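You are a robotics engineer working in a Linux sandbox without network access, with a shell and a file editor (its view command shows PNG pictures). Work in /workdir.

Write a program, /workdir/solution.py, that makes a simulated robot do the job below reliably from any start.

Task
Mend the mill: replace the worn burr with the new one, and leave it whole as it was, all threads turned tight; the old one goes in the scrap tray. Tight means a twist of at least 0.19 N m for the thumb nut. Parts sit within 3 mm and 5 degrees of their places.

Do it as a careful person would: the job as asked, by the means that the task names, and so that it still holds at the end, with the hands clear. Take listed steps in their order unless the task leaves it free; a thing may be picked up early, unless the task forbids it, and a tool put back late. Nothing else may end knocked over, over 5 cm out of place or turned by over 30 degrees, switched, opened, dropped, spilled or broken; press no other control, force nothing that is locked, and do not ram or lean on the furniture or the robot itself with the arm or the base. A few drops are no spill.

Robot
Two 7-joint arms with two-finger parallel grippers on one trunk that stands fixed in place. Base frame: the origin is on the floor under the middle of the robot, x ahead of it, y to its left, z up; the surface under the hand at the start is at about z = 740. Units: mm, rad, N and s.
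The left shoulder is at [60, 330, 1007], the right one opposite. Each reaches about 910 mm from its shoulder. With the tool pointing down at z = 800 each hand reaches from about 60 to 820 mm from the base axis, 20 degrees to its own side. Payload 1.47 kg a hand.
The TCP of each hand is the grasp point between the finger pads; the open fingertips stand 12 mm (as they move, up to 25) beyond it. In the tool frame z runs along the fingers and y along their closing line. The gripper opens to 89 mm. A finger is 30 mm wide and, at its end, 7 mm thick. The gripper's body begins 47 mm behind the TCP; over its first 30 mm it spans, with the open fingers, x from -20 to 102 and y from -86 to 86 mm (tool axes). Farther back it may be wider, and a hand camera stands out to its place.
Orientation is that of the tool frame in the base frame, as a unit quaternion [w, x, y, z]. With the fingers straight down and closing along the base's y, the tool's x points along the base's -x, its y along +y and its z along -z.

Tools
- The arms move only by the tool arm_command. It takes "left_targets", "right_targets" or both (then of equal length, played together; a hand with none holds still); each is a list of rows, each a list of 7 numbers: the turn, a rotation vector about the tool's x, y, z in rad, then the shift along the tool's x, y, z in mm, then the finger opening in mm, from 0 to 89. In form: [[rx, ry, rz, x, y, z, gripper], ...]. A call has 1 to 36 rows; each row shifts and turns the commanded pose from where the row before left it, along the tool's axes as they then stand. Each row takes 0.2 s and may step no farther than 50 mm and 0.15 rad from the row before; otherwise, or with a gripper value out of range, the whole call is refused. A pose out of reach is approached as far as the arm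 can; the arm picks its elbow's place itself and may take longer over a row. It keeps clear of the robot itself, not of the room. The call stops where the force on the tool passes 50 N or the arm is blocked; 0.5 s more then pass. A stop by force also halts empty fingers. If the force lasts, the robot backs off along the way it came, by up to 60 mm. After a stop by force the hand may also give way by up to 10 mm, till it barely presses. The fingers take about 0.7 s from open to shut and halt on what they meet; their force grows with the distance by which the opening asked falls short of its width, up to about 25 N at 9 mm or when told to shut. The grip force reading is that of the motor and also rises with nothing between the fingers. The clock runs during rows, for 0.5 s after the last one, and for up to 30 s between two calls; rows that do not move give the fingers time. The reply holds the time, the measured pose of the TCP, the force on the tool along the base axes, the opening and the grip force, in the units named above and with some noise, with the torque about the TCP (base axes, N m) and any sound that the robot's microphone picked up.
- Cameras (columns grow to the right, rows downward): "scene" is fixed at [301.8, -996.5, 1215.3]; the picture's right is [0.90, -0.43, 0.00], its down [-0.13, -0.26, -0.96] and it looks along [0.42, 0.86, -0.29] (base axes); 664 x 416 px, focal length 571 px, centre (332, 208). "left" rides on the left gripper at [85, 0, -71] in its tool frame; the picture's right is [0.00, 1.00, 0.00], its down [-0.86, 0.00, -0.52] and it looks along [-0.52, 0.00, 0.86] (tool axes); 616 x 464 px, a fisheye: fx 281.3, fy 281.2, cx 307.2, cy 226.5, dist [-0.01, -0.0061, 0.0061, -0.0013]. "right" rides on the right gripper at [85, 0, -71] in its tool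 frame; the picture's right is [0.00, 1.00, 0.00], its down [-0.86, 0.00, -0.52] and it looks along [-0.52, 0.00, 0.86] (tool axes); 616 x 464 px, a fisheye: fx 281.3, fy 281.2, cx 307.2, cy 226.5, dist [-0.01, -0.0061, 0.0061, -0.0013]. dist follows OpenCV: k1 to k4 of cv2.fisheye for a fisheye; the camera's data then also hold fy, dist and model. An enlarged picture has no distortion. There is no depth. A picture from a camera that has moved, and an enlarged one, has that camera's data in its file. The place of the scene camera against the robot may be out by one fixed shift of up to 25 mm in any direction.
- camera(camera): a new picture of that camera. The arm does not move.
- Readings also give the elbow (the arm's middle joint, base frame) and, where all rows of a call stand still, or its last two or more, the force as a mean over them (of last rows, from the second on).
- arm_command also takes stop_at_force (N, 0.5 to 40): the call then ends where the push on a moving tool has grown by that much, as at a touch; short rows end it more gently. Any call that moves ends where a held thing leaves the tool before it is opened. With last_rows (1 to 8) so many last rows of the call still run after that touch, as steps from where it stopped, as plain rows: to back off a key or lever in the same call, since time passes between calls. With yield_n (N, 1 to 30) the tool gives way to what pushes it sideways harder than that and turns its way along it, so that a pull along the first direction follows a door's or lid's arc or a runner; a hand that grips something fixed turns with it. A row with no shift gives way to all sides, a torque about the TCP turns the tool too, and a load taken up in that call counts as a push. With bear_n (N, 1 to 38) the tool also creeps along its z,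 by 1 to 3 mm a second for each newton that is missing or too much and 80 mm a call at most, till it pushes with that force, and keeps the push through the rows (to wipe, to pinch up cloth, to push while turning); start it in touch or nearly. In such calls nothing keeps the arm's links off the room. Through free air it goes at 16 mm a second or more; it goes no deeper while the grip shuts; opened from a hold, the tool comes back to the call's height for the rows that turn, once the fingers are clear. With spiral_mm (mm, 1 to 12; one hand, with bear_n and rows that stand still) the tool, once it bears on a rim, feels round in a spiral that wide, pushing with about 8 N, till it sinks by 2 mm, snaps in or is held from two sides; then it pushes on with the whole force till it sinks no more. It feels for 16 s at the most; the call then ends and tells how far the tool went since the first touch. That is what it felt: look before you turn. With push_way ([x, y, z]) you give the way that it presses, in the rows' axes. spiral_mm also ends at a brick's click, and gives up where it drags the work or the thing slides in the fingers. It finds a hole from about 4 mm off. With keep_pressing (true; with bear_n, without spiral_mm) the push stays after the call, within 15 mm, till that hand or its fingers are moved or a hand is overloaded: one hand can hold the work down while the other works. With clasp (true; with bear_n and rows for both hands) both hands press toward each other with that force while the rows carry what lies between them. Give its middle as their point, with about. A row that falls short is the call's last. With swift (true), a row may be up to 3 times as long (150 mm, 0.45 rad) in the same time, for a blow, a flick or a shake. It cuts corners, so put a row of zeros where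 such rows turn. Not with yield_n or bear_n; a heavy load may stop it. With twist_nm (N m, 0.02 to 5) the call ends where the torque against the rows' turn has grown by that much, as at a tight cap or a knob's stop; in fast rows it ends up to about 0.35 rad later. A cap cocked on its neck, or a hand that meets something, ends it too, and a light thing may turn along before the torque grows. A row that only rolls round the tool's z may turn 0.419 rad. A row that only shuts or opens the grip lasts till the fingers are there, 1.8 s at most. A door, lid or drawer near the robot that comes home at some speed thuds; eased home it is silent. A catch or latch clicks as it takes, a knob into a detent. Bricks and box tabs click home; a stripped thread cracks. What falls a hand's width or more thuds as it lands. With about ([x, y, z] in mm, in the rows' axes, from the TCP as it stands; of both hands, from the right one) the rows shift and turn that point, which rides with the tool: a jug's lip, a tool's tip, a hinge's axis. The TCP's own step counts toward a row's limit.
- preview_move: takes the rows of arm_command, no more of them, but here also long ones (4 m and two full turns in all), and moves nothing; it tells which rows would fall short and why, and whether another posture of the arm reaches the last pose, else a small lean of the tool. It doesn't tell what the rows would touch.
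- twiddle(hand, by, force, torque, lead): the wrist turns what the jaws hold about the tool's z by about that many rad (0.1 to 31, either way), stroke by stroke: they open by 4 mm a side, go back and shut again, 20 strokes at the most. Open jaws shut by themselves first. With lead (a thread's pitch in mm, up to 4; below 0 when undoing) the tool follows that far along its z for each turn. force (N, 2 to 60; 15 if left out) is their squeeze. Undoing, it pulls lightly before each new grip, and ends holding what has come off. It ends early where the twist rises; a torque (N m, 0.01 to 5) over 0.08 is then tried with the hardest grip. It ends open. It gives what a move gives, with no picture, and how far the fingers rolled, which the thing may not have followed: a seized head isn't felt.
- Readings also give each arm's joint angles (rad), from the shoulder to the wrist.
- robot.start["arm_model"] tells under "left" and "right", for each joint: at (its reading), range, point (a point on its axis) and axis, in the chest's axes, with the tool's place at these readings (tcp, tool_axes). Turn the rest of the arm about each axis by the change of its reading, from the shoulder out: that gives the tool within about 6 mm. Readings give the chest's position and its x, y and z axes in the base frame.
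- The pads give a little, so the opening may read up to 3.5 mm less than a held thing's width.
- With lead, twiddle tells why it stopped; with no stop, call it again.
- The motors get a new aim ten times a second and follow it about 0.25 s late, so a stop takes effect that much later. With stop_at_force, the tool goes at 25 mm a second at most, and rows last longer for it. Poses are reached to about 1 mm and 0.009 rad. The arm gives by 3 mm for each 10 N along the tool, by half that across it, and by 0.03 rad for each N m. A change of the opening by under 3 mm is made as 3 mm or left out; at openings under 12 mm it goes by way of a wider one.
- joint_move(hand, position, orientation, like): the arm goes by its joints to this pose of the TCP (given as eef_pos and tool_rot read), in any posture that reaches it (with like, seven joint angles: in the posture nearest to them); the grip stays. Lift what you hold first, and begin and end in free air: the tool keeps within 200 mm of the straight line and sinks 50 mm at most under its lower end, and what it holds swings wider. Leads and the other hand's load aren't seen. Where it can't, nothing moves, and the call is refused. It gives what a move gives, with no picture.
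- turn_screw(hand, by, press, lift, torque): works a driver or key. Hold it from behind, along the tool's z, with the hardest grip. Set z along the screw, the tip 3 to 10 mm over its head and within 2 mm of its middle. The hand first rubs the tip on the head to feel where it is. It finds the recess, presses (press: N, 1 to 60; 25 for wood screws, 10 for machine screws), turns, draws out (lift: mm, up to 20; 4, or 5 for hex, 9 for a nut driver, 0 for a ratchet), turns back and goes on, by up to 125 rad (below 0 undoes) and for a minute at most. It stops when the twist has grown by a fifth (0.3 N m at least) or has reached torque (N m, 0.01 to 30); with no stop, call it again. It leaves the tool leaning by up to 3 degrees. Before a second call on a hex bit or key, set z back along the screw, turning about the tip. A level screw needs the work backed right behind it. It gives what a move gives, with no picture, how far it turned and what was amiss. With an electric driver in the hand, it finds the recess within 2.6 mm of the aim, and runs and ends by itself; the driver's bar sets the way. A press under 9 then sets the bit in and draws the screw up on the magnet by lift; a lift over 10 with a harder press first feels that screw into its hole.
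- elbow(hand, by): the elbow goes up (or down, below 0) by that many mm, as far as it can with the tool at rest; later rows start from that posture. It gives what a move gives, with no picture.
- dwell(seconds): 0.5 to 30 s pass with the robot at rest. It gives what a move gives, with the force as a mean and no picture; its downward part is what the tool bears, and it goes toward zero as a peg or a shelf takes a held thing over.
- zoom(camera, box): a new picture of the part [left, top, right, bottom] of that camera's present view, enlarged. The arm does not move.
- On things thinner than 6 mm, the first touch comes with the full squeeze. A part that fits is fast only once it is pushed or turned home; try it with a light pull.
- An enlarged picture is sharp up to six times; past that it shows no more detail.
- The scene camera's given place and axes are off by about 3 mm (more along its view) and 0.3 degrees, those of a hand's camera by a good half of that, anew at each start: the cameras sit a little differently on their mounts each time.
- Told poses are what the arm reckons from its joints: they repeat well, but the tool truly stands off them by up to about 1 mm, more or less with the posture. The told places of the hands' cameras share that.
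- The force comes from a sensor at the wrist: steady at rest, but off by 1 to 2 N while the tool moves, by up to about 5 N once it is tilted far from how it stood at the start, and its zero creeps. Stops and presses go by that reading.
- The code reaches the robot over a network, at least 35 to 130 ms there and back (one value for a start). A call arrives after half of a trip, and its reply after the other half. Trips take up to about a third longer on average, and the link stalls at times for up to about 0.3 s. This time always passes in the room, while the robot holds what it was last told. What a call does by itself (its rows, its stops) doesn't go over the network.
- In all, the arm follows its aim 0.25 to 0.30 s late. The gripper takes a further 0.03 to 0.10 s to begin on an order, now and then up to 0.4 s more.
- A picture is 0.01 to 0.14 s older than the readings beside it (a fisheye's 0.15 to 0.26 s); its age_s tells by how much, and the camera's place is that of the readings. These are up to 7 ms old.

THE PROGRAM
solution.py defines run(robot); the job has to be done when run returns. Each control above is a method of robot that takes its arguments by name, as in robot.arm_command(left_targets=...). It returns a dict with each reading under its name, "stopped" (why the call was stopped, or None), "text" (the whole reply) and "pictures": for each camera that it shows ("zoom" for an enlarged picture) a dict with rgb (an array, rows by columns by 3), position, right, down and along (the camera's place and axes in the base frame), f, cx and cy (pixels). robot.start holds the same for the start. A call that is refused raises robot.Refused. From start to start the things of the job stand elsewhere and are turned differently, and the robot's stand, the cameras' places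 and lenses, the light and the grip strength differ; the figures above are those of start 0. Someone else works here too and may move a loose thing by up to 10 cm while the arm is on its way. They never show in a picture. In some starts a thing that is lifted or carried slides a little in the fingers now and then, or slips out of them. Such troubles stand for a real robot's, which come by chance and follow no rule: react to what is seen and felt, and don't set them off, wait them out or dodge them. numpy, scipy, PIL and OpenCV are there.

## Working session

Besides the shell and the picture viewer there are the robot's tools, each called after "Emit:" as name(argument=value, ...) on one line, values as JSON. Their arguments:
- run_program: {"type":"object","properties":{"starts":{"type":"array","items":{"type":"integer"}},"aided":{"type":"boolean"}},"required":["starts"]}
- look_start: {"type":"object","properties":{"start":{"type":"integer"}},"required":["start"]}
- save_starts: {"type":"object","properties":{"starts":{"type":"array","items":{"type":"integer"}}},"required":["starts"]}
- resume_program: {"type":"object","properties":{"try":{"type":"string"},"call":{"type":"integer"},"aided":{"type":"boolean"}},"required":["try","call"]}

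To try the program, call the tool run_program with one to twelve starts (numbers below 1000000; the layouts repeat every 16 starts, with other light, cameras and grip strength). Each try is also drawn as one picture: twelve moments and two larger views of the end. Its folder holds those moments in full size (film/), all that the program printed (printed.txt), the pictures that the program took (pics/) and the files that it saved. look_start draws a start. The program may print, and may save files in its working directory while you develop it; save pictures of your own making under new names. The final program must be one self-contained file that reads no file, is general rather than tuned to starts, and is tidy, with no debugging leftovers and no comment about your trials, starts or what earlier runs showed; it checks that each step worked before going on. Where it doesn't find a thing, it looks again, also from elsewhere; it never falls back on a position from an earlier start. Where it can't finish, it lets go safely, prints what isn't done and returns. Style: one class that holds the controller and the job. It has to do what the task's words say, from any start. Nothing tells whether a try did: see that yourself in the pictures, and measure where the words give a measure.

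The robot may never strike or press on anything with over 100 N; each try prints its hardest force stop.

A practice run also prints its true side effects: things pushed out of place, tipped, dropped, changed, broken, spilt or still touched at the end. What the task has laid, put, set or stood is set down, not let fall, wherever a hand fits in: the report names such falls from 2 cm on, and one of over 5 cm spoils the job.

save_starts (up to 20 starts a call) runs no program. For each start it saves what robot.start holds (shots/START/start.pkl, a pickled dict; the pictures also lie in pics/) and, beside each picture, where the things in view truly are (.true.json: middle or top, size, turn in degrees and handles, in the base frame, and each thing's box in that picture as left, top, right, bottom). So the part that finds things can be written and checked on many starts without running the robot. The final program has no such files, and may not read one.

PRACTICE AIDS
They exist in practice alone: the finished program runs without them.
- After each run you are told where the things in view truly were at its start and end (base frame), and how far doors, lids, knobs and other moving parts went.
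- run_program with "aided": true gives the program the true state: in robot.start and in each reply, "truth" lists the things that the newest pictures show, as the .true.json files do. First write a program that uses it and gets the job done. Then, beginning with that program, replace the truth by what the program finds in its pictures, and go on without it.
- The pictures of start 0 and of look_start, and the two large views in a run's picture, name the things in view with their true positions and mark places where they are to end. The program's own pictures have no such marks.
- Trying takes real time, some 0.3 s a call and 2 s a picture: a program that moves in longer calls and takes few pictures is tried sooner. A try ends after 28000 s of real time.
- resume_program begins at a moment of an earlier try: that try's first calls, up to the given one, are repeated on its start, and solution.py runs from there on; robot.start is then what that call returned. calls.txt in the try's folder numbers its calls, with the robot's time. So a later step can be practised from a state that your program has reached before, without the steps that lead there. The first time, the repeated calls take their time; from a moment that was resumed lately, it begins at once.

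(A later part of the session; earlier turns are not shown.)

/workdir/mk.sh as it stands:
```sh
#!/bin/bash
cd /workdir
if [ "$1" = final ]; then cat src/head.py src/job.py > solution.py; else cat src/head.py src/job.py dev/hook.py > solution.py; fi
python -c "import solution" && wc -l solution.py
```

```bash
cd /workdir && sed -n 420,900p src/job.py; cat dev/hook.py
```

```text
            self.move(at_height(self.aim[self.hand], TABLE + 10), 5, stop_at_force=4)
            self.at[self.load], self.load = standing(self.load_pose()[:2, 3], TABLE), None
        if self.opening[self.hand] == 0:
            self.grip(min(89, self.reply[self.hand + '_opening'] + 20))
        if self.pose()[2, 3] < ABOVE_MILL + 30:
            self.move(self.aim[self.hand] @ BACK, 5, stop_at_force=10)

    # The job

    def park(self):
        """Stands the load on a free spot near the mill, which both hands reach if the other one needs it next."""
        name, hand, part = self.load, self.hand, PARTS[self.load]
        hands = list(SIDE) if name == 'worn burr' or hand == 'left' else [hand]
        posts, fingers, body = self.posts(strange=True), hand_shape(part.gap), part_shape(part)
        leaning = abs(lean_of(self.hold)) > 0.4

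        def distance(goal):
            far = [norm(from_shoulder(other, goal)[:2]) for other in hands]
            return apart(goal, self.at['mill']) + 10 * max(0, max(far) - 620) + 10 * max(0, 400 - min(far))

        def cost(goal):
            place = self.nearest_to(goal)
            return (distance(goal) + strain(hand, place @ self.hold) + 10 * max(0, 70 - room(place, body, posts))
                    + 10 * max(0, 25 - room(place @ self.hold, fingers, posts)))

        def headings(cell):
            """A leaning hand leans across its arm, which keeps the wrist bent."""
            across_arm = bearing(hand, frame(cell)) + np.array([-1, 1]) * np.pi / 2
            return across_arm if leaning else [SIDE[hand] * part.heading]

        cells = GRID[::5, ::5][self.bare[::5, ::5]]
        goals = [self.facing(cell, TABLE, heading) for cell in cells for heading in headings(cell)]
        self.set_down(min(sorted(goals, key=distance)[:500], key=cost), 25)

    def scrap(self):
        """Stands the load in the middle of the tray."""
        for _ in range(4):
            goal = self.facing(self.at['scrap tray'][:2, 3], TABLE + 4, SIDE[self.hand] * np.pi / 2)
            self.travel(raised(goal, 60) @ self.hold)
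            tray = self.find_tray()
            if tray is None:
                raise LookupError('the scrap tray is not where it was')
            self.at['scrap tray'] = tray
            if apart(tray, goal) < 15:
                break
        seen, tray = self.set_down(goal, 60), self.find_tray()
        if tray is not None:
            self.at['scrap tray'] = tray
        if not self.in_tray(seen):
            raise LookupError('the worn burr is not in the tray')

    def fit(self):
        """Lowers the load over the spindle on to its seat. Where it catches, it is lifted and then felt in."""
        name, seat = self.load, self.seat(self.load)
        if name in ('new burr', 'thumb nut'):
            seat = self.facing(seat[:2, 3], seat[2, 3], -np.pi / 2)
        goal = raised(seat, THREAD_START * (name == 'thumb nut'))
        if not self.line_up(goal, ABOVE_MILL - goal[2, 3]):
            raise LookupError(f'the {name} does not show clearly in the fingers')
        left = self.lower(goal, 5)
        for feel in (False, True, False, True):
            if left < 1.6:
                break
            if feel:
                self.follow([np.eye(4)] * 3, bear_n=8, spiral_mm=3, push_way=(-self.pose()[2, :3]).tolist())
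            else:
                self.trim()
                self.move(raised(goal, left + 6) @ self.hold, 3)
            left = self.lower(goal, 5)
        if left > 2.5:
            raise LookupError(f'the {name} stays {left:.0f} mm above its seat')
        if name == 'thumb nut':
            self.screw_on()
            self.tighten()
        off = inverse(seat) @ self.release(seat)
        if norm(off[:3, 3]) > 2.7 or name == 'crank' and abs(yaw_of(off)) > 0.05:
            raise LookupError(f'the {name} is not on its seat')

    def unscrew(self):
        """Turns the nut off stroke by stroke, till it follows a light pull."""
        lead = PITCH * STROKE / np.pi
        needed = (THREAD_START + (self.seat('thumb nut') - self.at['thumb nut'])[2, 3]) / lead
        for stroke in range(1, 20):
            self.roll(-2 * STROKE, 0, -0.7 * lead)
            here = self.aim[self.hand]
            if stroke >= needed:
                if self.move(raised(here, 8), 1.2, stop_at_force=9):
                    return
                self.move(here)
            self.roll(2 * STROKE, 36, -0.3 * lead * (stroke < needed))
            if stroke >= needed:
                self.move(raised(self.aim[self.hand], -0.7 * lead))
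        raise RuntimeError('the thumb nut does not come off')

    def screw_on(self):
        """Starts the nut about its own axis, then runs it down stroke by stroke till the twist rises."""
        lead, upright = PITCH * STROKE / np.pi, grip_on(PARTS['thumb nut'])
        lowest = (self.seat('thumb nut') @ upright)[2, 3]
        turn = inverse(self.hold) @ frame((0, 0, -0.14 * PITCH / (2 * np.pi)), (0, 0, -0.14)) @ self.hold
        self.follow([turn] * int((twist_of(self.hand, self.aim[self.hand]) + STROKE) / 0.14), twist_nm=0.15)
        self.hold = upright
        for stroke in range(1, 16):
            self.roll(-2 * STROKE, 36)
            self.trim()
            self.move(self.over_mill(lowest + max(0, THREAD_START - stroke * lead) + 0.5, STROKE))
            if not self.roll(2 * STROKE, 0, 0.5, twist_nm=0.15):
                return
            self.check_load()
        raise LookupError('the thumb nut does not take the thread')

    def tighten(self):
        """Turns the nut on slowly, reading the twist, till that is well past what is asked."""
        start = self.over_mill((self.seat('thumb nut') @ self.hold)[2, 3], 1.0)
        for _ in range(5):
            self.grip(36)
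            self.move(start)
            self.trim()
            self.move(start)
            zero, peak = self.reply[self.hand + '_wrist_torque'][2], 0.0
            self.grip(0)
            for _ in range(20):
                self.follow([frame(turn=(0, 0, 0.03))] * 2 + [np.eye(4)] * 2)
                twist = self.reply[self.hand + '_wrist_torque'][2] - zero
                peak = max(peak, twist)
                if twist >= 0.28 or peak >= 0.23 and twist < peak - 0.03:
                    return
        raise RuntimeError('the thumb nut does not get tight')

    def survey(self):
        """Finds the tray, the mill and the new burr before anything is taken apart."""
        for self.hand in SIDE:
            self.unfold()
            self.map_table()
        self.locate('scrap tray', standing((520, 330), TABLE), 'left')
        self.locate('mill', standing((600, -50), TABLE), 'right')
        self.measure_mill()
        self.at.update({name: self.seat(name) for name in STACK})
        self.locate('new burr', frame((0, -150, 0)) @ self.at['mill'], 'right')

    def shift(self, name, put):
        """Takes a part and puts it somewhere; starts over when it slips, is moved or doesn't fit.

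        A part that has fallen over, or beyond the reach of the hand that needs it, is first stood on a free spot.
        """
        hand, self.upset, self.missed = 'left' if put == self.scrap else 'right', False, []
        for _ in range(10):
            try:
                if put == self.scrap and self.upset:
                    self.locate('scrap tray', self.at['scrap tray'], hand)
                if not on_mill(self.at[name]):
                    self.locate(name, self.at[name], hand)
                if put == self.scrap and self.in_tray(self.at[name]):
                    return
                self.take(name, hand)
                step = put if self.hand == hand and abs(lean_of(self.hold)) < 0.6 else self.park
                step()
                if step == put:
                    return
            except LookupError as trouble:
                print(f'Trying again: {trouble}.')
                self.recover()
        raise RuntimeError(f'the {name} could not be moved')

    def mend(self):
        off = [(f'take off the {name}', name, self.park) for name in STACK[::-1]]
        on = [(f'fit the {name}', name, self.fit) for name in ('new burr', *STACK[1:])]
        steps = off + [('put the worn burr in the scrap tray', 'worn burr', self.scrap)] + on
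        try:
            self.survey()
            for _ in range(2):
                while steps:
                    self.shift(*steps[0][1:])
                    steps.pop(0)
                if abs(wrapped(self.crank_yaw(self.at['mill']) - yaw_of(self.at['mill']))) < 0.07:
                    break
                steps = off[:2] + on[-2:]
            else:
                raise RuntimeError('the crank does not point as it did')
            print('The mill is mended.')
        except (LookupError, RuntimeError, self.robot.Refused) as trouble:
            print(f'Stopped: {trouble}. Not done: {", ".join(step[0] for step in steps) or "the last check"}.')
        self.withdraw()

    def withdraw(self):
        """Lets go of what is still held and takes the hand clear."""
        try:
            self.recover()
            self.travel(self.home())
        except (LookupError, RuntimeError, self.robot.Refused) as trouble:
            print(f'Not home: {trouble}.')


def run(robot):
    MillMender(robot).mend()


# ---- dev hook ----
import pickle as _pk, sys as _sys, traceback as _tb
np.set_printoptions(precision=1, suppress=True, linewidth=220)
_TN = {'crank': 'mill crank', 'crank arm': 'mill crank', 'hopper': 'brass hopper', 'scrap tray': 'scrap'}
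class _D: T = {}; k = 0; m = None; rel = None; n = 0
import builtins as _b
_f = open('log.txt', 'w')
def print(*a):
    _b.print(*a, file=_f, flush=True)
    if not str(a[0]).strip()[:1].isdigit() or (len(a) > 1 and a[1] in ('MOVED',)): _b.print(*[str(x)[:200] for x in a])
def _t(): return '%6.1f' % _D.m.reply['clock']
def _true(name):
    t = _D.T.get(_TN.get(name, name))
    if t is None: return None
    if 'centre' not in t: return np.array(t['top']), t
    c = np.array([*t['centre'][:2], t['foot_top_z'][0]]); a = np.radians(t['yaw'])
    if name.startswith('crank'): c[:2] -= 43 * np.array([np.cos(a), np.sin(a)])
    return c, t
def _vs(name, pose):
    r = _true(name)
    if r is not None and (r[1].get('tilt') or 0) > 15:
        return ' cerr %s tilt %s' % (carried(pose, {'crank': (43, 0, 19), 'thumb nut': (0, 0, 8.5), 'hopper': (0, 0, 30)}.get(name, (0, 0, 23))) - r[1]['centre'], r[1]['tilt'])
    return '' if r is None else ' err %s yaw %s tilt %s' % (pose[:3, 3] - r[0], r[1]['yaw'], r[1].get('tilt'))
def _state(m):
    d, h = m.reply, m.hand
    return '%s p %s ln %.0f tw %.2f F %s T %s o %.1f q %s' % (h[0], np.array(d[h + '_eef_pos']), np.degrees(lean_of(m.pose())), twist_of(h, m.pose()), np.array(d[h + '_force']), d[h + '_wrist_torque'][2], d[h + '_opening'], np.array(d[h + '_joint angles']))
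def _note(m, d):
    for t in d.get('truth', []):
        o = _D.T.get(t['name']); c = np.array(t.get('centre', t.get('top')))
        if o and _TN.get(m.load, m.load) != t['name'] and t['name'] != 'thumb nut' + 'x' and norm(c - o.get('centre', o.get('top'))) > 9:
            print(_t(), 'MOVED', t['name'], o.get('centre', o.get('top')), '->', c, t['yaw'], t.get('tilt'))
        _D.T[t['name']] = t
    if m.load and _TN.get(m.load, m.load) in _D.T:
        t = _D.T[_TN.get(m.load, m.load)]; rel = carried(inverse(m.pose()), t['centre'])
        if _D.rel is not None and m.opening[m.hand] == 0 and (norm(rel - _D.rel[0]) > 3.5 or abs(t['tilt'] - _D.rel[1]) > 8): print(_t(), 'SLID', m.load, _D.rel[0], rel, 'tilt', t['tilt'], t['centre'], _state(m)); _D.rel = None
        if _D.rel is None: _D.rel = (rel, t['tilt'])
    else: _D.rel = None
_call = MillMender.call
def call(m, control, **a):
    _D.m = m; _flush(); _call(m, control, **a); d = m.reply; _note(m, d); _D.n += 1
    for l in d['text'].split('\n'):
        if 'heard' in l or 'out of reach' in l or 'short' in l or 'spiral' in l or 'first touch' in l: print(_t(), 'TEXT', l[:260])
    if d['stopped'] and 'as much as was asked' not in d['stopped'] and 'amount asked' not in d['stopped']: print(_t(), 'STOP', d['stopped'][:130], _state(m))
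MillMender.call = call
_fit = fit_part
class _Q: view = None; fits = []
def _flush():
    if not _Q.fits: return
    who, name, pose, span, p, s, view, T = _Q.fits[-1] if _Q.fits[-1][0] != 'inspect_hold' else max(_Q.fits, key=lambda f: f[5])
    d = inverse(pose) @ p; _D.k += 1; tl = lambda q: np.degrees(np.arccos(np.clip(q[2, 2], -1, 1)))
    alt = ''
    if len(_Q.fits) > 1:
        by = {}
        for f in _Q.fits: k = int(round(tl(f[2]) / 10) * 10); by[k] = max(by.get(k, -1), f[5])
        alt = ' alt ' + ' '.join('%d:%.2f' % kv for kv in sorted(by.items()))
    print(_t(), '   %02d %s %s span %d score %.2f at %s tilt %.0f d %s %s%s%s' % (_D.k, who, name, span[0], s, p[:3, 3], tl(p), d[:3, 3], np.degrees(turn_of(d)), _vs(name, p), alt))
    _pk.dump(dict(view, rgb=cv2.imencode('.jpg', view['rgb'], [1, 95])[1], truth=T, name=name, guess=_Q.fits[0][2], span=span, found=p, score=s), open('%02d_%s_%s.pkl' % (_D.k, who, name.replace(' ', '')), 'wb'))
    _Q.fits = []
def fit_part(view, part, pose, span, axes=None):
    p, s = _fit(view, part, pose, span, axes); name = [n for n in PARTS if PARTS[n] is part][0]
    f = _sys._getframe(1)
    while f.f_code.co_name in ('fit_at_rest', '<listcomp>'): f = f.f_back
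    if view is not _Q.view: _flush()
    _Q.view = view; _Q.fits.append((f.f_code.co_name, name, pose, span, p, s, view, dict(_D.T)))
    return p, s
def _wrap(name, after):
    f = getattr(MillMender, name)
    def g(m, *a, **k):
        r = f(m, *a, **k); _flush(); after(m, r, *a); return r
    setattr(MillMender, name, g)
_wrap('measure_mill', lambda m, r: print(_t(), 'CAL', m.lens['right'][:3, 3], turn_of(m.lens['right']) * 1000, 'mill %.2f %.2f' % tuple(m.at['mill'][:2, 3]), 'yaw %.1f' % np.degrees(yaw_of(m.at['mill']))))
_wrap('plan_grip', lambda m, r, n, p, h: print(_t(), 'PLAN', n, r[0], 'heading %.0f lean %.0f twist %.2f rel %.0f' % (np.degrees(heading_of(r[1])), np.degrees(lean_of(r[1])), twist_of(*r), np.degrees(lean_of(inverse(p) @ r[1])))))
_wrap('unfold', lambda m, r: print(_t(), 'UNFOLD', _state(m)))
_wrap('take', lambda m, r, n, h: print(_t(), 'TOOK', n, _state(m)))
_wrap('lower', lambda m, r, g, *a: print(_t(), 'LOWER', m.load, g[:3, 3], 'left %.1f' % r, 'stop' if m.reply['stopped'] else 'NOSTOP', _state(m), _vs(m.load, g)))
_wrap('find_tray', lambda m, r: print(_t(), '   tray', None if r is None else (r[:3, 3], _vs('scrap tray', r))))
_wrap('screw_on', lambda m, r: print(_t(), 'ON', _state(m)))
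_wrap('tighten', lambda m, r: print(_t(), 'TIGHT', _state(m), m.reply['right_grasp_force']))
def _end(m, r):
    print(_t(), 'END calls', _D.n, {n: (t.get('centre'), t['yaw'], t.get('tilt')) for n, t in _D.T.items() if 'centre' in t})
    cv2.imwrite('bare.png', np.uint8(m.bare[::-1, ::-1]) * 255)
_wrap('mend', _end)
```

```bash
cd /workdir && ./mk.sh && ls && ls runs 2>/dev/null | tail -5
```

```text
1212 solution.py
dev
log.txt
mk.sh
pics
runs
shots
show.py
solution.py
src
src_v1
start0
021_start23
021_start24
021_start25
021_start26
022_start25
```

Emit:
run_program(starts=[1,4], aided=true)

```text
start 1: the program ran to its end; ended at 548 s after 326 calls; force stops 0; side effects: none; picture: runs/023_start1/film.png
truly, at the start (base frame, mm): new burr middle [709.0, -311.0, 763.0], turned 55.0 degrees; brass hopper middle [630.0, -110.0, 839.0], turned -90.0 degrees; mill crank middle [630.0, -153.0, 902.0], turned -90.0 degrees; thumb nut middle [630.0, -110.0, 905.0], turned -90.0 degrees; worn burr middle [630.0, -110.0, 828.0], turned -90.0 degrees; scrap top [536.0, 254.0, 744.0], turned -85.0 degrees; scrap tray middle [536.0, 254.0, 752.0], turned -85.0 degrees
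truly, at the end (base frame, mm): new burr middle [630.0, -111.0, 828.0], turned 126.0 degrees; brass hopper middle [629.0, -110.0, 839.0], turned -93.0 degrees; mill crank middle [629.0, -153.0, 902.0], turned -91.0 degrees; thumb nut middle [630.0, -110.0, 905.0], turned -11.0 degrees; worn burr middle [538.0, 256.0, 767.0], turned -90.0 degrees; scrap top [536.0, 254.0, 744.0], turned -85.0 degrees; scrap tray middle [536.0, 254.0, 752.0], turned -85.0 degrees
 341.9 MOVED brass hopper [575.0, -350.0, 770.0] -> [ 668. -344.  770.] -93.0 0
Trying again: the hopper is not in the fingers.
The mill is mended.

start 4: the program ran to its end; ended at 685 s after 371 calls; force stops 0; side effects: none; picture: runs/023_start4/film.png
truly, at the start (base frame, mm): new burr middle [667.0, -224.0, 763.0], turned 15.0 degrees; brass hopper middle [630.0, -10.0, 839.0], turned -90.0 degrees; mill crank middle [630.0, -53.0, 902.0], turned -90.0 degrees; thumb nut middle [630.0, -10.0, 905.0], turned -90.0 degrees; worn burr middle [630.0, -10.0, 828.0], turned -90.0 degrees; scrap top [562.0, 375.0, 744.0], turned -68.0 degrees
truly, at the end (base frame, mm): new burr middle [630.0, -11.0, 828.0], turned 18.0 degrees; brass hopper middle [630.0, -10.0, 839.0], turned -90.0 degrees; mill crank middle [629.0, -53.0, 902.0], turned -91.0 degrees; thumb nut middle [630.0, -10.0, 905.0], turned -61.0 degrees; worn burr middle [562.0, 378.0, 767.0], turned -90.0 degrees; scrap top [562.0, 375.0, 744.0], turned -68.0 degrees; scrap tray middle [562.0, 375.0, 752.0], turned -68.0 degrees; leaflet middle [873.0, -258.0, 873.0], turned -96.0 degrees
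Trying again: the crank is not in the fingers.
Trying again: the crank is not in the fingers.
 490.6 MOVED mill crank [431.0, -87.0, 762.0] -> [438. -98. 759.] -149.0 0
The mill is mended.
```

```bash
cd /workdir; cut -c1-260 runs/023_start4/log.txt
```

```text
   2.4 UNFOLD l p [ 520.3  400.8 1060.1] ln 0 tw -1.73 F [-0.1 -0.1 -0.3] T -0.01 o 88.8 q [-0.1 -0.  -0.1  1.8 -0.   1.4 -1.7]
   5.9 UNFOLD r p [ 519.9 -400.7 1059.8] ln 0 tw 1.73 F [-0.2 -0.1  0. ] T 0.0 o 88.8 q [-0.1 -0.  -0.   1.8  0.   1.4 -1.7]
  10.0    tray (array([563.1, 372.2, 744. ]), ' err [ 1.1 -2.8  0. ] yaw -68.0 tilt None')
  14.7    01 find_around mill span 130 score 0.82 at [633.2 -11.  740. ] tilt 0 d [33.2 39.   0. ] [0. 0. 0.]
  14.7    02 find mill span 8 score 0.79 at [633.5 -11.3 740. ] tilt 0 d [ 0.3 -0.3  0. ] [0. 0. 0.]
  18.0    03 measure_mill mill span 8 score 0.85 at [633.2 -11.3 740.4] tilt 0 d [-0.3 -0.   0.4] [0. 0. 0.]
  21.3    04 measure_mill mill span 8 score 0.74 at [632.9  -9.6 740.9] tilt 0 d [-0.6  1.7  0.9] [0. 0. 0.]
  26.1    05 measure_mill mill span 8 score 0.71 at [631.6 -13.1 740.5] tilt 0 d [-2.  -1.8  0.5] [0. 0. 0.]
  30.8    06 measure_mill mill span 8 score 0.74 at [628.5 -10.7 740.4] tilt 0 d [-5.   0.6  0.4] [0. 0. 0.]
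  33.4    07 measure_mill mill span 8 score 0.80 at [628.7 -10.4 740.4] tilt 0 d [-4.9  0.8  0.4] [0. 0. 0.]
  39.5    08 find crank arm span 0 score 0.88 at [630.9 -10.7 883. ] tilt 0 d [ 0. -0.  0.] [ -0.   -0.  -90.1] err [ 0.9 -0.7  0. ] yaw -90.0 tilt 0
  39.5 CAL [-1.7 -0.7  0.2] [ 0.7 -3.4  5.4] mill 630.95 -10.69 yaw -90.1
  43.0    09 find_around new burr span 130 score 0.85 at [ 668.1 -224.8  740. ] tilt 0 d [64.1 37.2  0. ] [ 0.  0. -0.] err [ 1.1 -0.8  0. ] yaw 15.0 tilt 0
  43.0    10 find new burr span 8 score 0.77 at [ 668.3 -224.8  740. ] tilt 0 d [-0.   0.2  0. ] [ 0.  0. -0.] err [ 1.3 -0.8  0. ] yaw 15.0 tilt 0
  43.0 PLAN thumb nut right heading 95 lean -0 twist -2.00 rel -0
  52.0    11 find thumb nut span 0 score 0.79 at [630.8 -10.6 896.4] tilt 0 d [-0.1 -0.1 -0.6] [ 0.   0.  -0.2] err [ 0.8 -0.6 -0.6] yaw -90.0 tilt 0
  52.0 PLAN thumb nut right heading 95 lean -0 twist -2.00 rel -0
 122.6 TOOK thumb nut r p [629.9 -10.5 950.6] ln 0 tw 2.00 F [ 0.1  0.  -0.8] T 0.0 o 24.1 q [ 0.2  0.7  0.5  1.1 -0.3  1.4 -1.8]
 129.3    12 inspect_hold thumb nut span 9 score 0.82 at [474.9  49.2 766.1] tilt 0 d [-1.1 -0.7  1.4] [  0.1  -0.6 -11.1] err [0.9 0.2 0.1] yaw -66.0 tilt 0
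 133.2 LOWER thumb nut [475.  50. 740.] left 0.6 stop r p [474.5  51.1 766.1] ln -1 tw 1.02 F [0.  0.  0.3] T 0.0 o 24.1 q [ 0.4  0.6  0.4  1.8 -0.3  0.7 -0.8]  err [1. 0. 0.] yaw -55.0 tilt 0
 137.0    13 find thumb nut span 8 score 0.85 at [475.3  49.5 740. ] tilt 0 d [-0.4 -0.4  0. ] [ 0.   0.  -0.1] err [ 1.3 -0.5  0. ] yaw -55.0 tilt 0
 137.0 PLAN crank right heading -90 lean -0 twist 1.06 rel -0
 141.8    14 find crank span 1 score 0.75 at [630.5 -10.3 882. ] tilt 4 d [-0.4 -0.4 -1. ] [-0.   4.5  0. ] err [0.5 0.7 6. ] yaw -90.0 tilt 4
 141.8 PLAN crank right heading -90 lean -0 twist 1.06 rel -0
 149.5 TOOK crank r p [631.8 -10.7 949.4] ln 0 tw 1.06 F [ 0.3 -0.2 -1.1] T 0.0 o 24.1 q [ 0.3  0.7  0.3  1.1 -0.2  1.4 -1. ]
 157.8    15 inspect_hold crank span 9 score 0.82 at [475.7 -75.1 764.3] tilt 3 d [ 0.5  0.6 -0.2] [ 0.   3.  -0.4] err [ 0.7 -0.1  5.3] yaw -90.0 tilt 4
 161.5 LOWER crank [475. -75. 740.] left -0.9 stop r p [475.  -73.5 765.7] ln -3 tw 1.03 F [ 0.1 -0.4  0.1] T 0.0 o 24.1 q [ 0.3  0.4  0.3  2.1 -0.3  0.6 -0.8]  err [ 0. -1.  0.] yaw -90.0 tilt 0
 165.5    16 find crank span 8 score 0.85 at [475.6 -74.7 740. ] tilt 0 d [-0.3  0.6  0. ] [ 0.  0. -0.] err [ 0.6 -0.7  0. ] yaw -90.0 tilt 0
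 165.5 PLAN hopper right heading -170 lean -0 twist -0.27 rel -0
 173.7    17 find hopper span 8 score 0.87 at [630.9 -10.8 809. ] tilt 0 d [ 0.1 -0.1  0. ] [ 0.  0. -0.] err [ 0.9 -0.8  0. ] yaw -90.0 tilt 0
 173.7 PLAN hopper right heading -170 lean -0 twist -0.27 rel -0
 184.6 TOOK hopper r p [638.1 -55.8 982.5] ln -0 tw -0.27 F [-0.6  0.  -2.4] T -0.03 o 7.2 q [ 0.   0.6  0.3  1.4  0.6  1.2 -0.1]
 192.5    18 inspect_hold hopper span 8 score 0.89 at [351.6  23.6 763.7] tilt 1 d [ 1.8  0.8 -0.9] [-0.2 -0.8  0. ] err [ 1.6 -1.4  0.7] yaw -90.0 tilt 1
 196.1 LOWER hopper [350.  25. 740.] left 0.3 stop r p [356.6 -18.7 801. ] ln 0 tw -0.63 F [-0.5  0.2 -2.2] T -0.01 o 7.2 q [ 0.2  0.1  0.5  2.5  1.3  0.6 -0.7]  err [1. 0. 0.] yaw -90.0 tilt 0
 200.5    19 find hopper span 8 score 0.89 at [350.5  24.2 740. ] tilt 0 d [0.8 0.5 0. ] [ 0.  0. -0.] err [ 0.5 -0.8  0. ] yaw -90.0 tilt 0
 200.5 PLAN worn burr right heading -90 lean -0 twist 1.06 rel -0
 209.1    20 find worn burr span 0 score 0.55 at [630.9 -10.2 806. ] tilt 0 d [-0.5 -0.   1. ] [ 0.  0. -0.] err [ 0.9 -0.2  1. ] yaw -90.0 tilt 0
 209.1 PLAN worn burr right heading -90 lean -0 twist 1.06 rel -0
 219.9 TOOK worn burr r p [630.7 -11.  982.3] ln -0 tw 1.06 F [ 0.  -0.2 -2.2] T -0.01 o 20.8 q [ 0.3  0.7  0.4  1.  -0.2  1.4 -0.9]
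 228.3    21 inspect_hold worn burr span 9 score 0.83 at [425.1 150.8 766. ] tilt 0 d [-1.5  0.9  1.1] [-0.   0.7 -0. ] err [ 1.1 -0.2  1. ] yaw -90.0 tilt 0
 231.8 LOWER worn burr [425. 150. 740.] left 0.6 stop r p [423.6 149.8 799.5] ln -0 tw 0.65 F [ 0.3 -0.3 -1.7] T 0.0 o 20.8 q [ 0.6  0.7  0.4  1.6 -0.3  0.9 -0.5]  err [2. 0. 0.] yaw -90.0 tilt 0
 235.7    22 find worn burr span 8 score 0.79 at [424.1 149.5 740. ] tilt 0 d [ 0.5 -0.9  0. ] [ 0.  0. -0.] err [ 1.1 -0.5  0. ] yaw -90.0 tilt 0
 243.7    23 find_around worn burr span 130 score 0.92 at [425.2 149.4 740. ] tilt 0 d [0.1 1.2 0. ] [ 0.  0. -0.] err [ 2.2 -0.6  0. ] yaw -90.0 tilt 0
 243.7    24 find worn burr span 8 score 0.88 at [424.9 149.3 740. ] tilt 0 d [ 0.1 -0.3  0. ] [ 0.  0. -0.] err [ 1.9 -0.7  0. ] yaw -90.0 tilt 0
 243.7 PLAN worn burr left heading 90 lean -0 twist -1.11 rel -0
 248.9    25 find worn burr span 12 score 0.76 at [424.5 148.5 740. ] tilt 0 d [ 0.8 -0.5  0. ] [ 0.  0. -0.] err [ 1.5 -1.5  0. ] yaw -90.0 tilt 0
 248.9 PLAN worn burr left heading 90 lean -0 twist -1.11 rel -0
 256.3 TOOK worn burr l p [424.5 148.9 814.6] ln 0 tw -1.11 F [ 0.  -0.2 -2.6] T 0.0 o 20.8 q [ 0.2  0.1  0.3  2.5 -0.   0.6 -1.1]
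 260.1    tray (array([561.7, 363.2, 744. ]), ' err [ -0.3 -11.8   0. ] yaw -68.0 tilt None')
 262.1    26 inspect_hold worn burr span 9 score 0.76 at [565.4 369.  808. ] tilt 0 d [3.  1.5 4.3] [ 0.  -0.3  0. ] err [ 1.4 -6.   4. ] yaw -90.0 tilt 0
 267.2 LOWER worn burr [563.1 372.2 744. ] left 4.1 stop l p [561.  375.2 803.8] ln -0 tw -1.66 F [-0.1  0.  -2.3] T 0.0 o 20.8 q [-0.1  0.3  0.   2.1 -0.   0.7 -1.6]  err [ 1.1 -5.8  0. ] yaw -90.0 tilt 0
 271.1    27 find worn burr span 8 score 0.75 at [563.9 374.9 744. ] tilt 0 d [-2.7  0.8  0. ] [ 0.  0. -0.] err [ 1.9 -3.1  0. ] yaw -90.0 tilt 0
 271.1    tray (array([561.7, 363.2, 744. ]), ' err [ -0.3 -11.8   0. ] yaw -68.0 tilt None')
 277.3    28 find_around new burr span 130 score 0.86 at [ 668.7 -225.   740. ] tilt 0 d [0.2 0.3 0. ] [ 0.  0. -0.] err [ 1.7 -1.   0. ] yaw 15.0 tilt 0
 277.3    29 find new burr span 8 score 0.82 at [ 668.7 -224.9  740. ] tilt 0 d [-0.2  0.1  0. ] [ 0.  0. -0.] err [ 1.7 -0.9  0. ] yaw 15.0 tilt 0
 277.3 PLAN new burr right heading -90 lean -0 twist 1.40 rel -0
 281.5    30 find new burr span 12 score 0.86 at [ 668.2 -225.1  740. ] tilt 0 d [ 0.3 -0.5  0. ] [ 0.  0. -0.] err [ 1.2 -1.1  0. ] yaw 15.0 tilt 0
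 281.5 PLAN new burr right heading -90 lean -0 twist 1.40 rel -0
 289.7 TOOK new burr r p [ 667.5 -225.1  814.5] ln 0 tw 1.41 F [ 0.  -0.4 -2.4] T -0.01 o 21.2 q [ 0.1  0.7  0.1  1.6 -0.1  0.9 -1.3]
 294.5    31 inspect_hold new burr span 9 score 0.76 at [631.7 -10.4 922.5] tilt 1 d [-1.5 -0.3  0.3] [-0.   0.4 -0. ] err [ 0.7 -0.4  0.5] yaw 15.0 tilt 0
 302.4 LOWER new burr [630.9 -10.7 805. ] left 4.2 stop r p [630.3 -11.3 868.9] ln -1 tw 1.06 F [-1.5  2.5 -3.1] T -0.01 o 20.8 q [ 0.4  0.7  0.2  1.3 -0.2  1.1 -1. ]  err [ 0.9  0.3 -4. ] yaw 17.0 tilt 0
 304.8 LOWER new burr [630.9 -10.7 805. ] left 7.4 stop r p [630.4 -11.3 872.1] ln -1 tw 1.06 F [-2.2  2.  -3.3] T -0.01 o 20.8 q [ 0.4  0.7  0.2  1.3 -0.2  1.2 -1. ]  err [ 0.9  0.3 -7. ] yaw 17.0 tilt 0
 322.6 TEXT the right tool went since the first touch: [-0.8, 0.0, -1.1]
 323.7 LOWER new burr [630.9 -10.7 805. ] left -1.0 stop r p [629.7 -11.2 863.7] ln -1 tw 1.06 F [-0.1  1.2 -2.4] T 0.0 o 20.8 q [ 0.4  0.7  0.2  1.3 -0.2  1.1 -1. ]  err [0.9 0.3 0. ] yaw 18.0 tilt 0
 327.6    32 find new burr span 0 score 0.63 at [630.8 -11.  805.1] tilt 0 d [ 0.3 -0.2  0.1] [ 0.  0. -0.] err [ 0.8 -0.   0.1] yaw 18.0 tilt 0
 332.3    33 find_around hopper span 130 score 0.98 at [351.1  23.5 740. ] tilt 0 d [0.6 0.5 0. ] [ 0.  0. -0.] err [ 1.1 -1.5  0. ] yaw -90.0 tilt 0
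 332.3    34 find hopper span 8 score 0.92 at [350.9  24.2 740. ] tilt 0 d [-0.7 -0.2  0. ] [ 0.  0. -0.] err [ 0.9 -0.8  0. ] yaw -90.0 tilt 0
 332.3 PLAN hopper right heading -170 lean -0 twist -0.63 rel -0
 339.9    35 find hopper span 12 score 0.87 at [350.4  24.3 740. ] tilt 0 d [-0.1 -0.4  0. ] [ 0.  0. -0.] err [ 0.4 -0.7  0. ] yaw -90.0 tilt 0
 339.9 PLAN hopper right heading -170 lean -0 twist -0.63 rel -0
 347.1 TOOK hopper r p [358.5 -19.4 814.7] ln -0 tw -0.63 F [-0.7 -0.1 -2.4] T -0.04 o 7.2 q [ 0.4  0.1  0.2  2.5  1.3  0.6 -0.7]
 352.1    36 inspect_hold hopper span 8 score 0.88 at [631.  -14.1 923.7] tilt 1 d [ 2.7 -0.4  0.2] [-0.9 -0.9  0. ] err [ 1.  -1.1  1.7] yaw -91.0 tilt 1
 360.2 LOWER hopper [630.9 -10.7 809. ] left 1.2 stop r p [637.4 -53.5 869.8] ln 2 tw -0.26 F [-0.6 -0.3 -1.6] T -0.03 o 7.2 q [ 0.2  0.6  0.1  1.5  0.7  1.  -0.3]  err [ 0.9 -0.7  0. ] yaw -90.0 tilt 0
 363.9    37 find hopper span 8 score 0.85 at [630.6 -10.7 809. ] tilt 0 d [ 0.  -0.3  0. ] [ 0.  0. -0.] err [ 0.6 -0.7  0. ] yaw -90.0 tilt 0
 369.2    38 find_around crank span 130 score 0.86 at [476.  -74.8 740. ] tilt 0 d [0.  0.3 0. ] [ 0.   0.  -0.1] err [ 1.  -0.8  0. ] yaw -90.0 tilt 0
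 369.2    39 find crank span 8 score 0.90 at [476.1 -74.1 740. ] tilt 0 d [-0.6  0.2  0. ] [0.  0.  0.3] err [ 1.1 -0.1  0. ] yaw -90.0 tilt 0
 369.2 PLAN crank right heading -90 lean -0 twist 1.02 rel -0
 374.2    40 find crank span 12 score 0.84 at [475.7 -73.  740. ] tilt 0 d [-1.2 -0.4  0. ] [ 0.   0.  -0.4] err [0.7 1.  0. ] yaw -90.0 tilt 0
 374.2 PLAN crank right heading -90 lean -0 twist 1.01 rel -0
 381.4 TOOK crank r p [476.  -73.5 781.6] ln -0 tw 1.02 F [ 0.2 -0.3 -1.2] T 0.0 o 24.1 q [ 0.4  0.4  0.2  2.2 -0.1  0.6 -0.9]
 383.4 SLID crank [-43.5  -1.    7.6] [ 14.7 -14.  193.7] tilt 78 [462.0, -59.0, 753.0] r p [475.7 -73.4 946.7] ln -0 tw 1.02 F [-0.1 -0.3 -0.3] T -0.01 o 0.0 q [ 0.3  0.1  0.2  2.  -0.   1.1 -1. ]
 383.4 STOP stopped in row 6 (right hand): the held thing left the tool; the commanded pose is now the measured one r p [475.7 -73.4 946.7] ln -0 tw 1.02 F [-0.1 -0.3 -0.3] T -0.01 o 0.0 q [ 0.3  0.1  0.2  2.  -0.   1.1 -1. ]
Trying again: the crank is not in the fingers.
 390.4    41 find_around crank span 130 score 0.53 at [468.8  -9.6 740. ] tilt 0 d [-63.8  -6.9   0. ] [  0.    0.  -20.6] cerr [-8.4  9.1  6. ] tilt 78
 390.4    42 find crank span 3 score 0.72 at [459.6  -8.2 756. ] tilt 90 d [-0.9 -1.9  0.3] [-4.2  1.  -0.1] cerr [0.7 3.8 2.7] tilt 78 alt 0:0.51 80:0.65 90:0.72
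 390.4 PLAN crank right heading 160 lean -20 twist -0.87 rel 70
 409.4    43 find crank span 3 score 0.77 at [460.5 -13.7 753.3] tilt 85 d [ 0.5 -0.2  0.7] [-0.4 -0.6  0.1] cerr [ 5.1 -1.3  1.8] tilt 78 alt 0:0.40 80:0.77 90:0.76
 409.4 PLAN crank right heading 164 lean -20 twist -0.78 rel 65
 426.7 TOOK crank r p [ 468.1 -105.6  785.7] ln -20 tw -0.77 F [-0.4 -0.3 -0.7] T -0.02 o 23.7 q [0.3 0.5 0.1 2.  0.2 1.  0.6]
 431.2 SLID crank [-10.  -42.6  22.5] [ 42.9 -56.8 109.8] tilt 78 [530.0, -83.0, 753.0] r p [ 475.7 -120.1  866.1] ln -5 tw -0.93 F [ 0.2 -0.3 -0.4] T -0.01 o 0.0 q [0.4 0.2 0.1 2.1 0.1 0.9 0.8]
 431.2 STOP stopped in row 4 (right hand): the held thing left the tool; the commanded pose is now the measured one r p [ 475.7 -120.1  866.1] ln -5 tw -0.93 F [ 0.2 -0.3 -0.4] T -0.01 o 0.0 q [0.4 0.2 0.1 2.1 0.1 0.9 0.8]
Trying again: the crank is not in the fingers.
 441.0    44 find_around crank span 130 score 0.49 at [556.3 -36.4 740. ] tilt 0 d [-23.3  62.7   0. ] [0.  0.  7.9] cerr [13.5  5.5  6. ] tilt 78
 441.0    45 find crank span 3 score 0.75 at [559.6 -46.3 749. ] tilt 74 d [ 0.  -1.3 -0.1] [-2.7  0.   0. ] cerr [ 1.1 -0.3  0.8] tilt 78 alt 0:0.45 80:0.75
 441.0 PLAN crank right heading 166 lean 30 twist -0.69 rel -44
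 460.3    46 find crank span 3 score 0.69 at [559.6 -45.5 751. ] tilt 78 d [0.1 0.1 0.1] [0.2 0.2 0. ] cerr [1.2 0.2 1.3] tilt 78 alt 0:0.50 70:0.69 80:0.69
 460.3 PLAN crank right heading 166 lean 30 twist -0.68 rel -48
 477.4 TOOK crank r p [ 504.  -121.1  785.5] ln 30 tw -0.68 F [ 0.3 -0.8 -1.8] T 0.0 o 23.7 q [ 0.2  0.3  0.3  2.3 -1.4  0.4  1.9]
 483.7 SLID crank [  4.5 -43.   22.6] [  4.7 -42.9  23.3] tilt 29 [433.0, -88.0, 836.0] r p [ 398.4 -113.5  859.7] ln -20 tw -1.59 F [-0.1 -0.3 -0.4] T -0.01 o 23.7 q [ 0.  -0.   0.4  2.4  0.5  0.9  1.1]
 485.7    47 inspect_hold crank span 9 score 0.74 at [475.9 -75.8 771.5] tilt 30 d [ 0.1  2.1 -0.7] [ 1.9 -0.1 -0.2] cerr [ 2.1 -1.7 -0.3] tilt 29
 489.4 LOWER crank [475. -75. 740.] left -0.8 stop r p [ 396.6 -112.1  784.9] ln -20 tw -1.59 F [-0.1 -0.6  0.6] T -0.01 o 23.7 q [0.  0.2 0.4 2.5 0.5 0.6 1. ]  cerr [  7.1 -10.   -3. ] tilt 29
 490.6 MOVED mill crank [431.0, -87.0, 762.0] -> [438. -98. 759.] -149.0 0
 493.2    48 find crank span 3 score 0.88 at [475.8 -77.2 740. ] tilt 0 d [-0.2  0.1  0. ] [ 0.  0. -0.] err [ 0.9 -1.3  0. ] yaw -149.0 tilt 0 alt 0:0.88 80:0.52
 512.4    49 find_around crank span 130 score 0.86 at [475.6 -76.3 740. ] tilt 0 d [-0.3 -0.8  0. ] [ 0.   0.  -1.4] err [ 0.8 -0.4  0. ] yaw -149.0 tilt 0
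 512.4    50 find crank span 3 score 0.88 at [475.7 -75.3 740. ] tilt 0 d [ 0.8 -0.5  0. ] [0.  0.  0.6] err [0.8 0.6 0. ] yaw -149.0 tilt 0 alt 0:0.88 80:0.36
 512.4 PLAN crank right heading -148 lean -0 twist 0.01 rel -0
 530.4    51 find crank span 3 score 0.89 at [476.1 -75.  740. ] tilt 0 d [-0.5 -0.1  0. ] [0.  0.  0.2] err [1.3 0.8 0. ] yaw -149.0 tilt 0 alt 0:0.89 80:0.47
 530.4 PLAN crank right heading -148 lean -0 twist 0.00 rel -0
 546.8 TOOK crank r p [476.1 -74.9 781.8] ln 0 tw 0.01 F [ 0.3 -0.8 -1. ] T -0.02 o 24.1 q [ 0.2  0.4  0.3  2.2 -0.2  0.6  0.1]
 551.8    52 inspect_hold crank span 9 score 0.84 at [631.9 -13.4 923.1] tilt 0 d [2.5 1.3 0.8] [ 0.  -0.5 -0.9] err [ 1.1 -1.4  0.1] yaw -91.0 tilt 0
 556.2 LOWER crank [630.9 -10.7 883. ] left 0.7 stop r p [630.2  -8.3 909.4] ln 0 tw 1.07 F [-0.2 -0.5  0.2] T -0.01 o 24.1 q [ 0.2  0.8  0.5  1.2 -0.3  1.3 -0.9]  err [ 0.9 -0.7  0. ] yaw -90.0 tilt 0
 559.9    53 find crank span 1 score 0.78 at [630.4 -10.8 882.8] tilt 3 d [ 0.1 -0.5 -0.2] [-0.   2.5  0.2] err [0.4 0.2 6.8] yaw -90.0 tilt 4
 563.1    54 find_around thumb nut span 130 score 0.87 at [475.5  49.8 740. ] tilt 0 d [ 0.3 -0.2  0. ] [ 0.   0.  -0.2] err [ 1.5 -0.2  0. ] yaw -55.0 tilt 0
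 563.1    55 find thumb nut span 8 score 0.92 at [475.8  49.6 740. ] tilt 0 d [-0.2 -0.2  0. ] [0.  0.  0.4] err [ 1.8 -0.4  0. ] yaw -55.0 tilt 0
 563.1 PLAN thumb nut right heading -90 lean -0 twist 0.83 rel -0
 567.0    56 find thumb nut span 12 score 0.87 at [475.1  49.6 740. ] tilt 0 d [-0.   0.7  0. ] [ 0.   0.  -0.3] err [ 1.1 -0.4  0. ] yaw -55.0 tilt 0
 567.0 PLAN thumb nut right heading -90 lean -0 twist 0.83 rel -0
 574.0 TOOK thumb nut r p [474.7  48.8 782.1] ln -0 tw 0.83 F [ 0.1 -0.5 -1.1] T -0.02 o 25.2 q [ 0.3  0.6  0.5  1.8 -0.4  0.8 -0.6]
 578.4    57 inspect_hold thumb nut span 9 score 0.84 at [632.   -9.6 924. ] tilt 1 d [ 0.6 -0.6  0.2] [ 0.1 -0.8 -0.8] err [ 1.  -0.6 -0. ] yaw -56.0 tilt 0
 581.6 LOWER thumb nut [630.9 -10.7 903. ] left -0.4 stop r p [630.3 -11.3 929.4] ln -1 tw 1.07 F [ 0.2 -0.1  0.1] T -0.03 o 25.2 q [ 0.2  0.7  0.4  1.1 -0.3  1.3 -0.9]  err [ 0.9 -0.7  0. ] yaw -56.0 tilt 0
 652.4 ON r p [629.1  -9.2 924.2] ln -0 tw -1.01 F [-1.6 -0.7 -0.3] T -0.22 o 24.1 q [ 0.5  0.7  0.1  1.2 -0.   1.3  1. ]
 674.0 TIGHT r p [629.7 -10.5 923.5] ln -0 tw 0.36 F [-3.9 -0.1 -0.3] T 0.33 o 24.1 q [ 0.3  0.7  0.3  1.2 -0.2  1.3 -0.3] 28.0
 678.4    58 find thumb nut span 0 score 0.89 at [630.9 -10.7 897.1] tilt 0 d [-0.   0.1  0.1] [ 0.   0.  -6.4] err [ 0.9 -0.7  0.1] yaw -61.0 tilt 0
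The mill is mended.
 681.5    59 find crank arm span 0 score 0.91 at [630.9 -10.7 883. ] tilt 0 d [ 0. -0.  0.] [ 0.   0.  -0.8] err [ 1.2 -0.7  0. ] yaw -91.0 tilt 0
 684.8 END calls 296 {'new burr': ([630.0, -11.0, 828.0], 18.0, 0), 'brass hopper': ([630.0, -10.0, 839.0], -90.0, 0), 'mill crank': ([629.0, -53.0, 902.0], -91.0, 0), 'thumb nut': ([630.0, -10.0, 905.0], -61.0, 0), 'worn burr': ([562.0, 378.0, 767.0], -90.0, 
```

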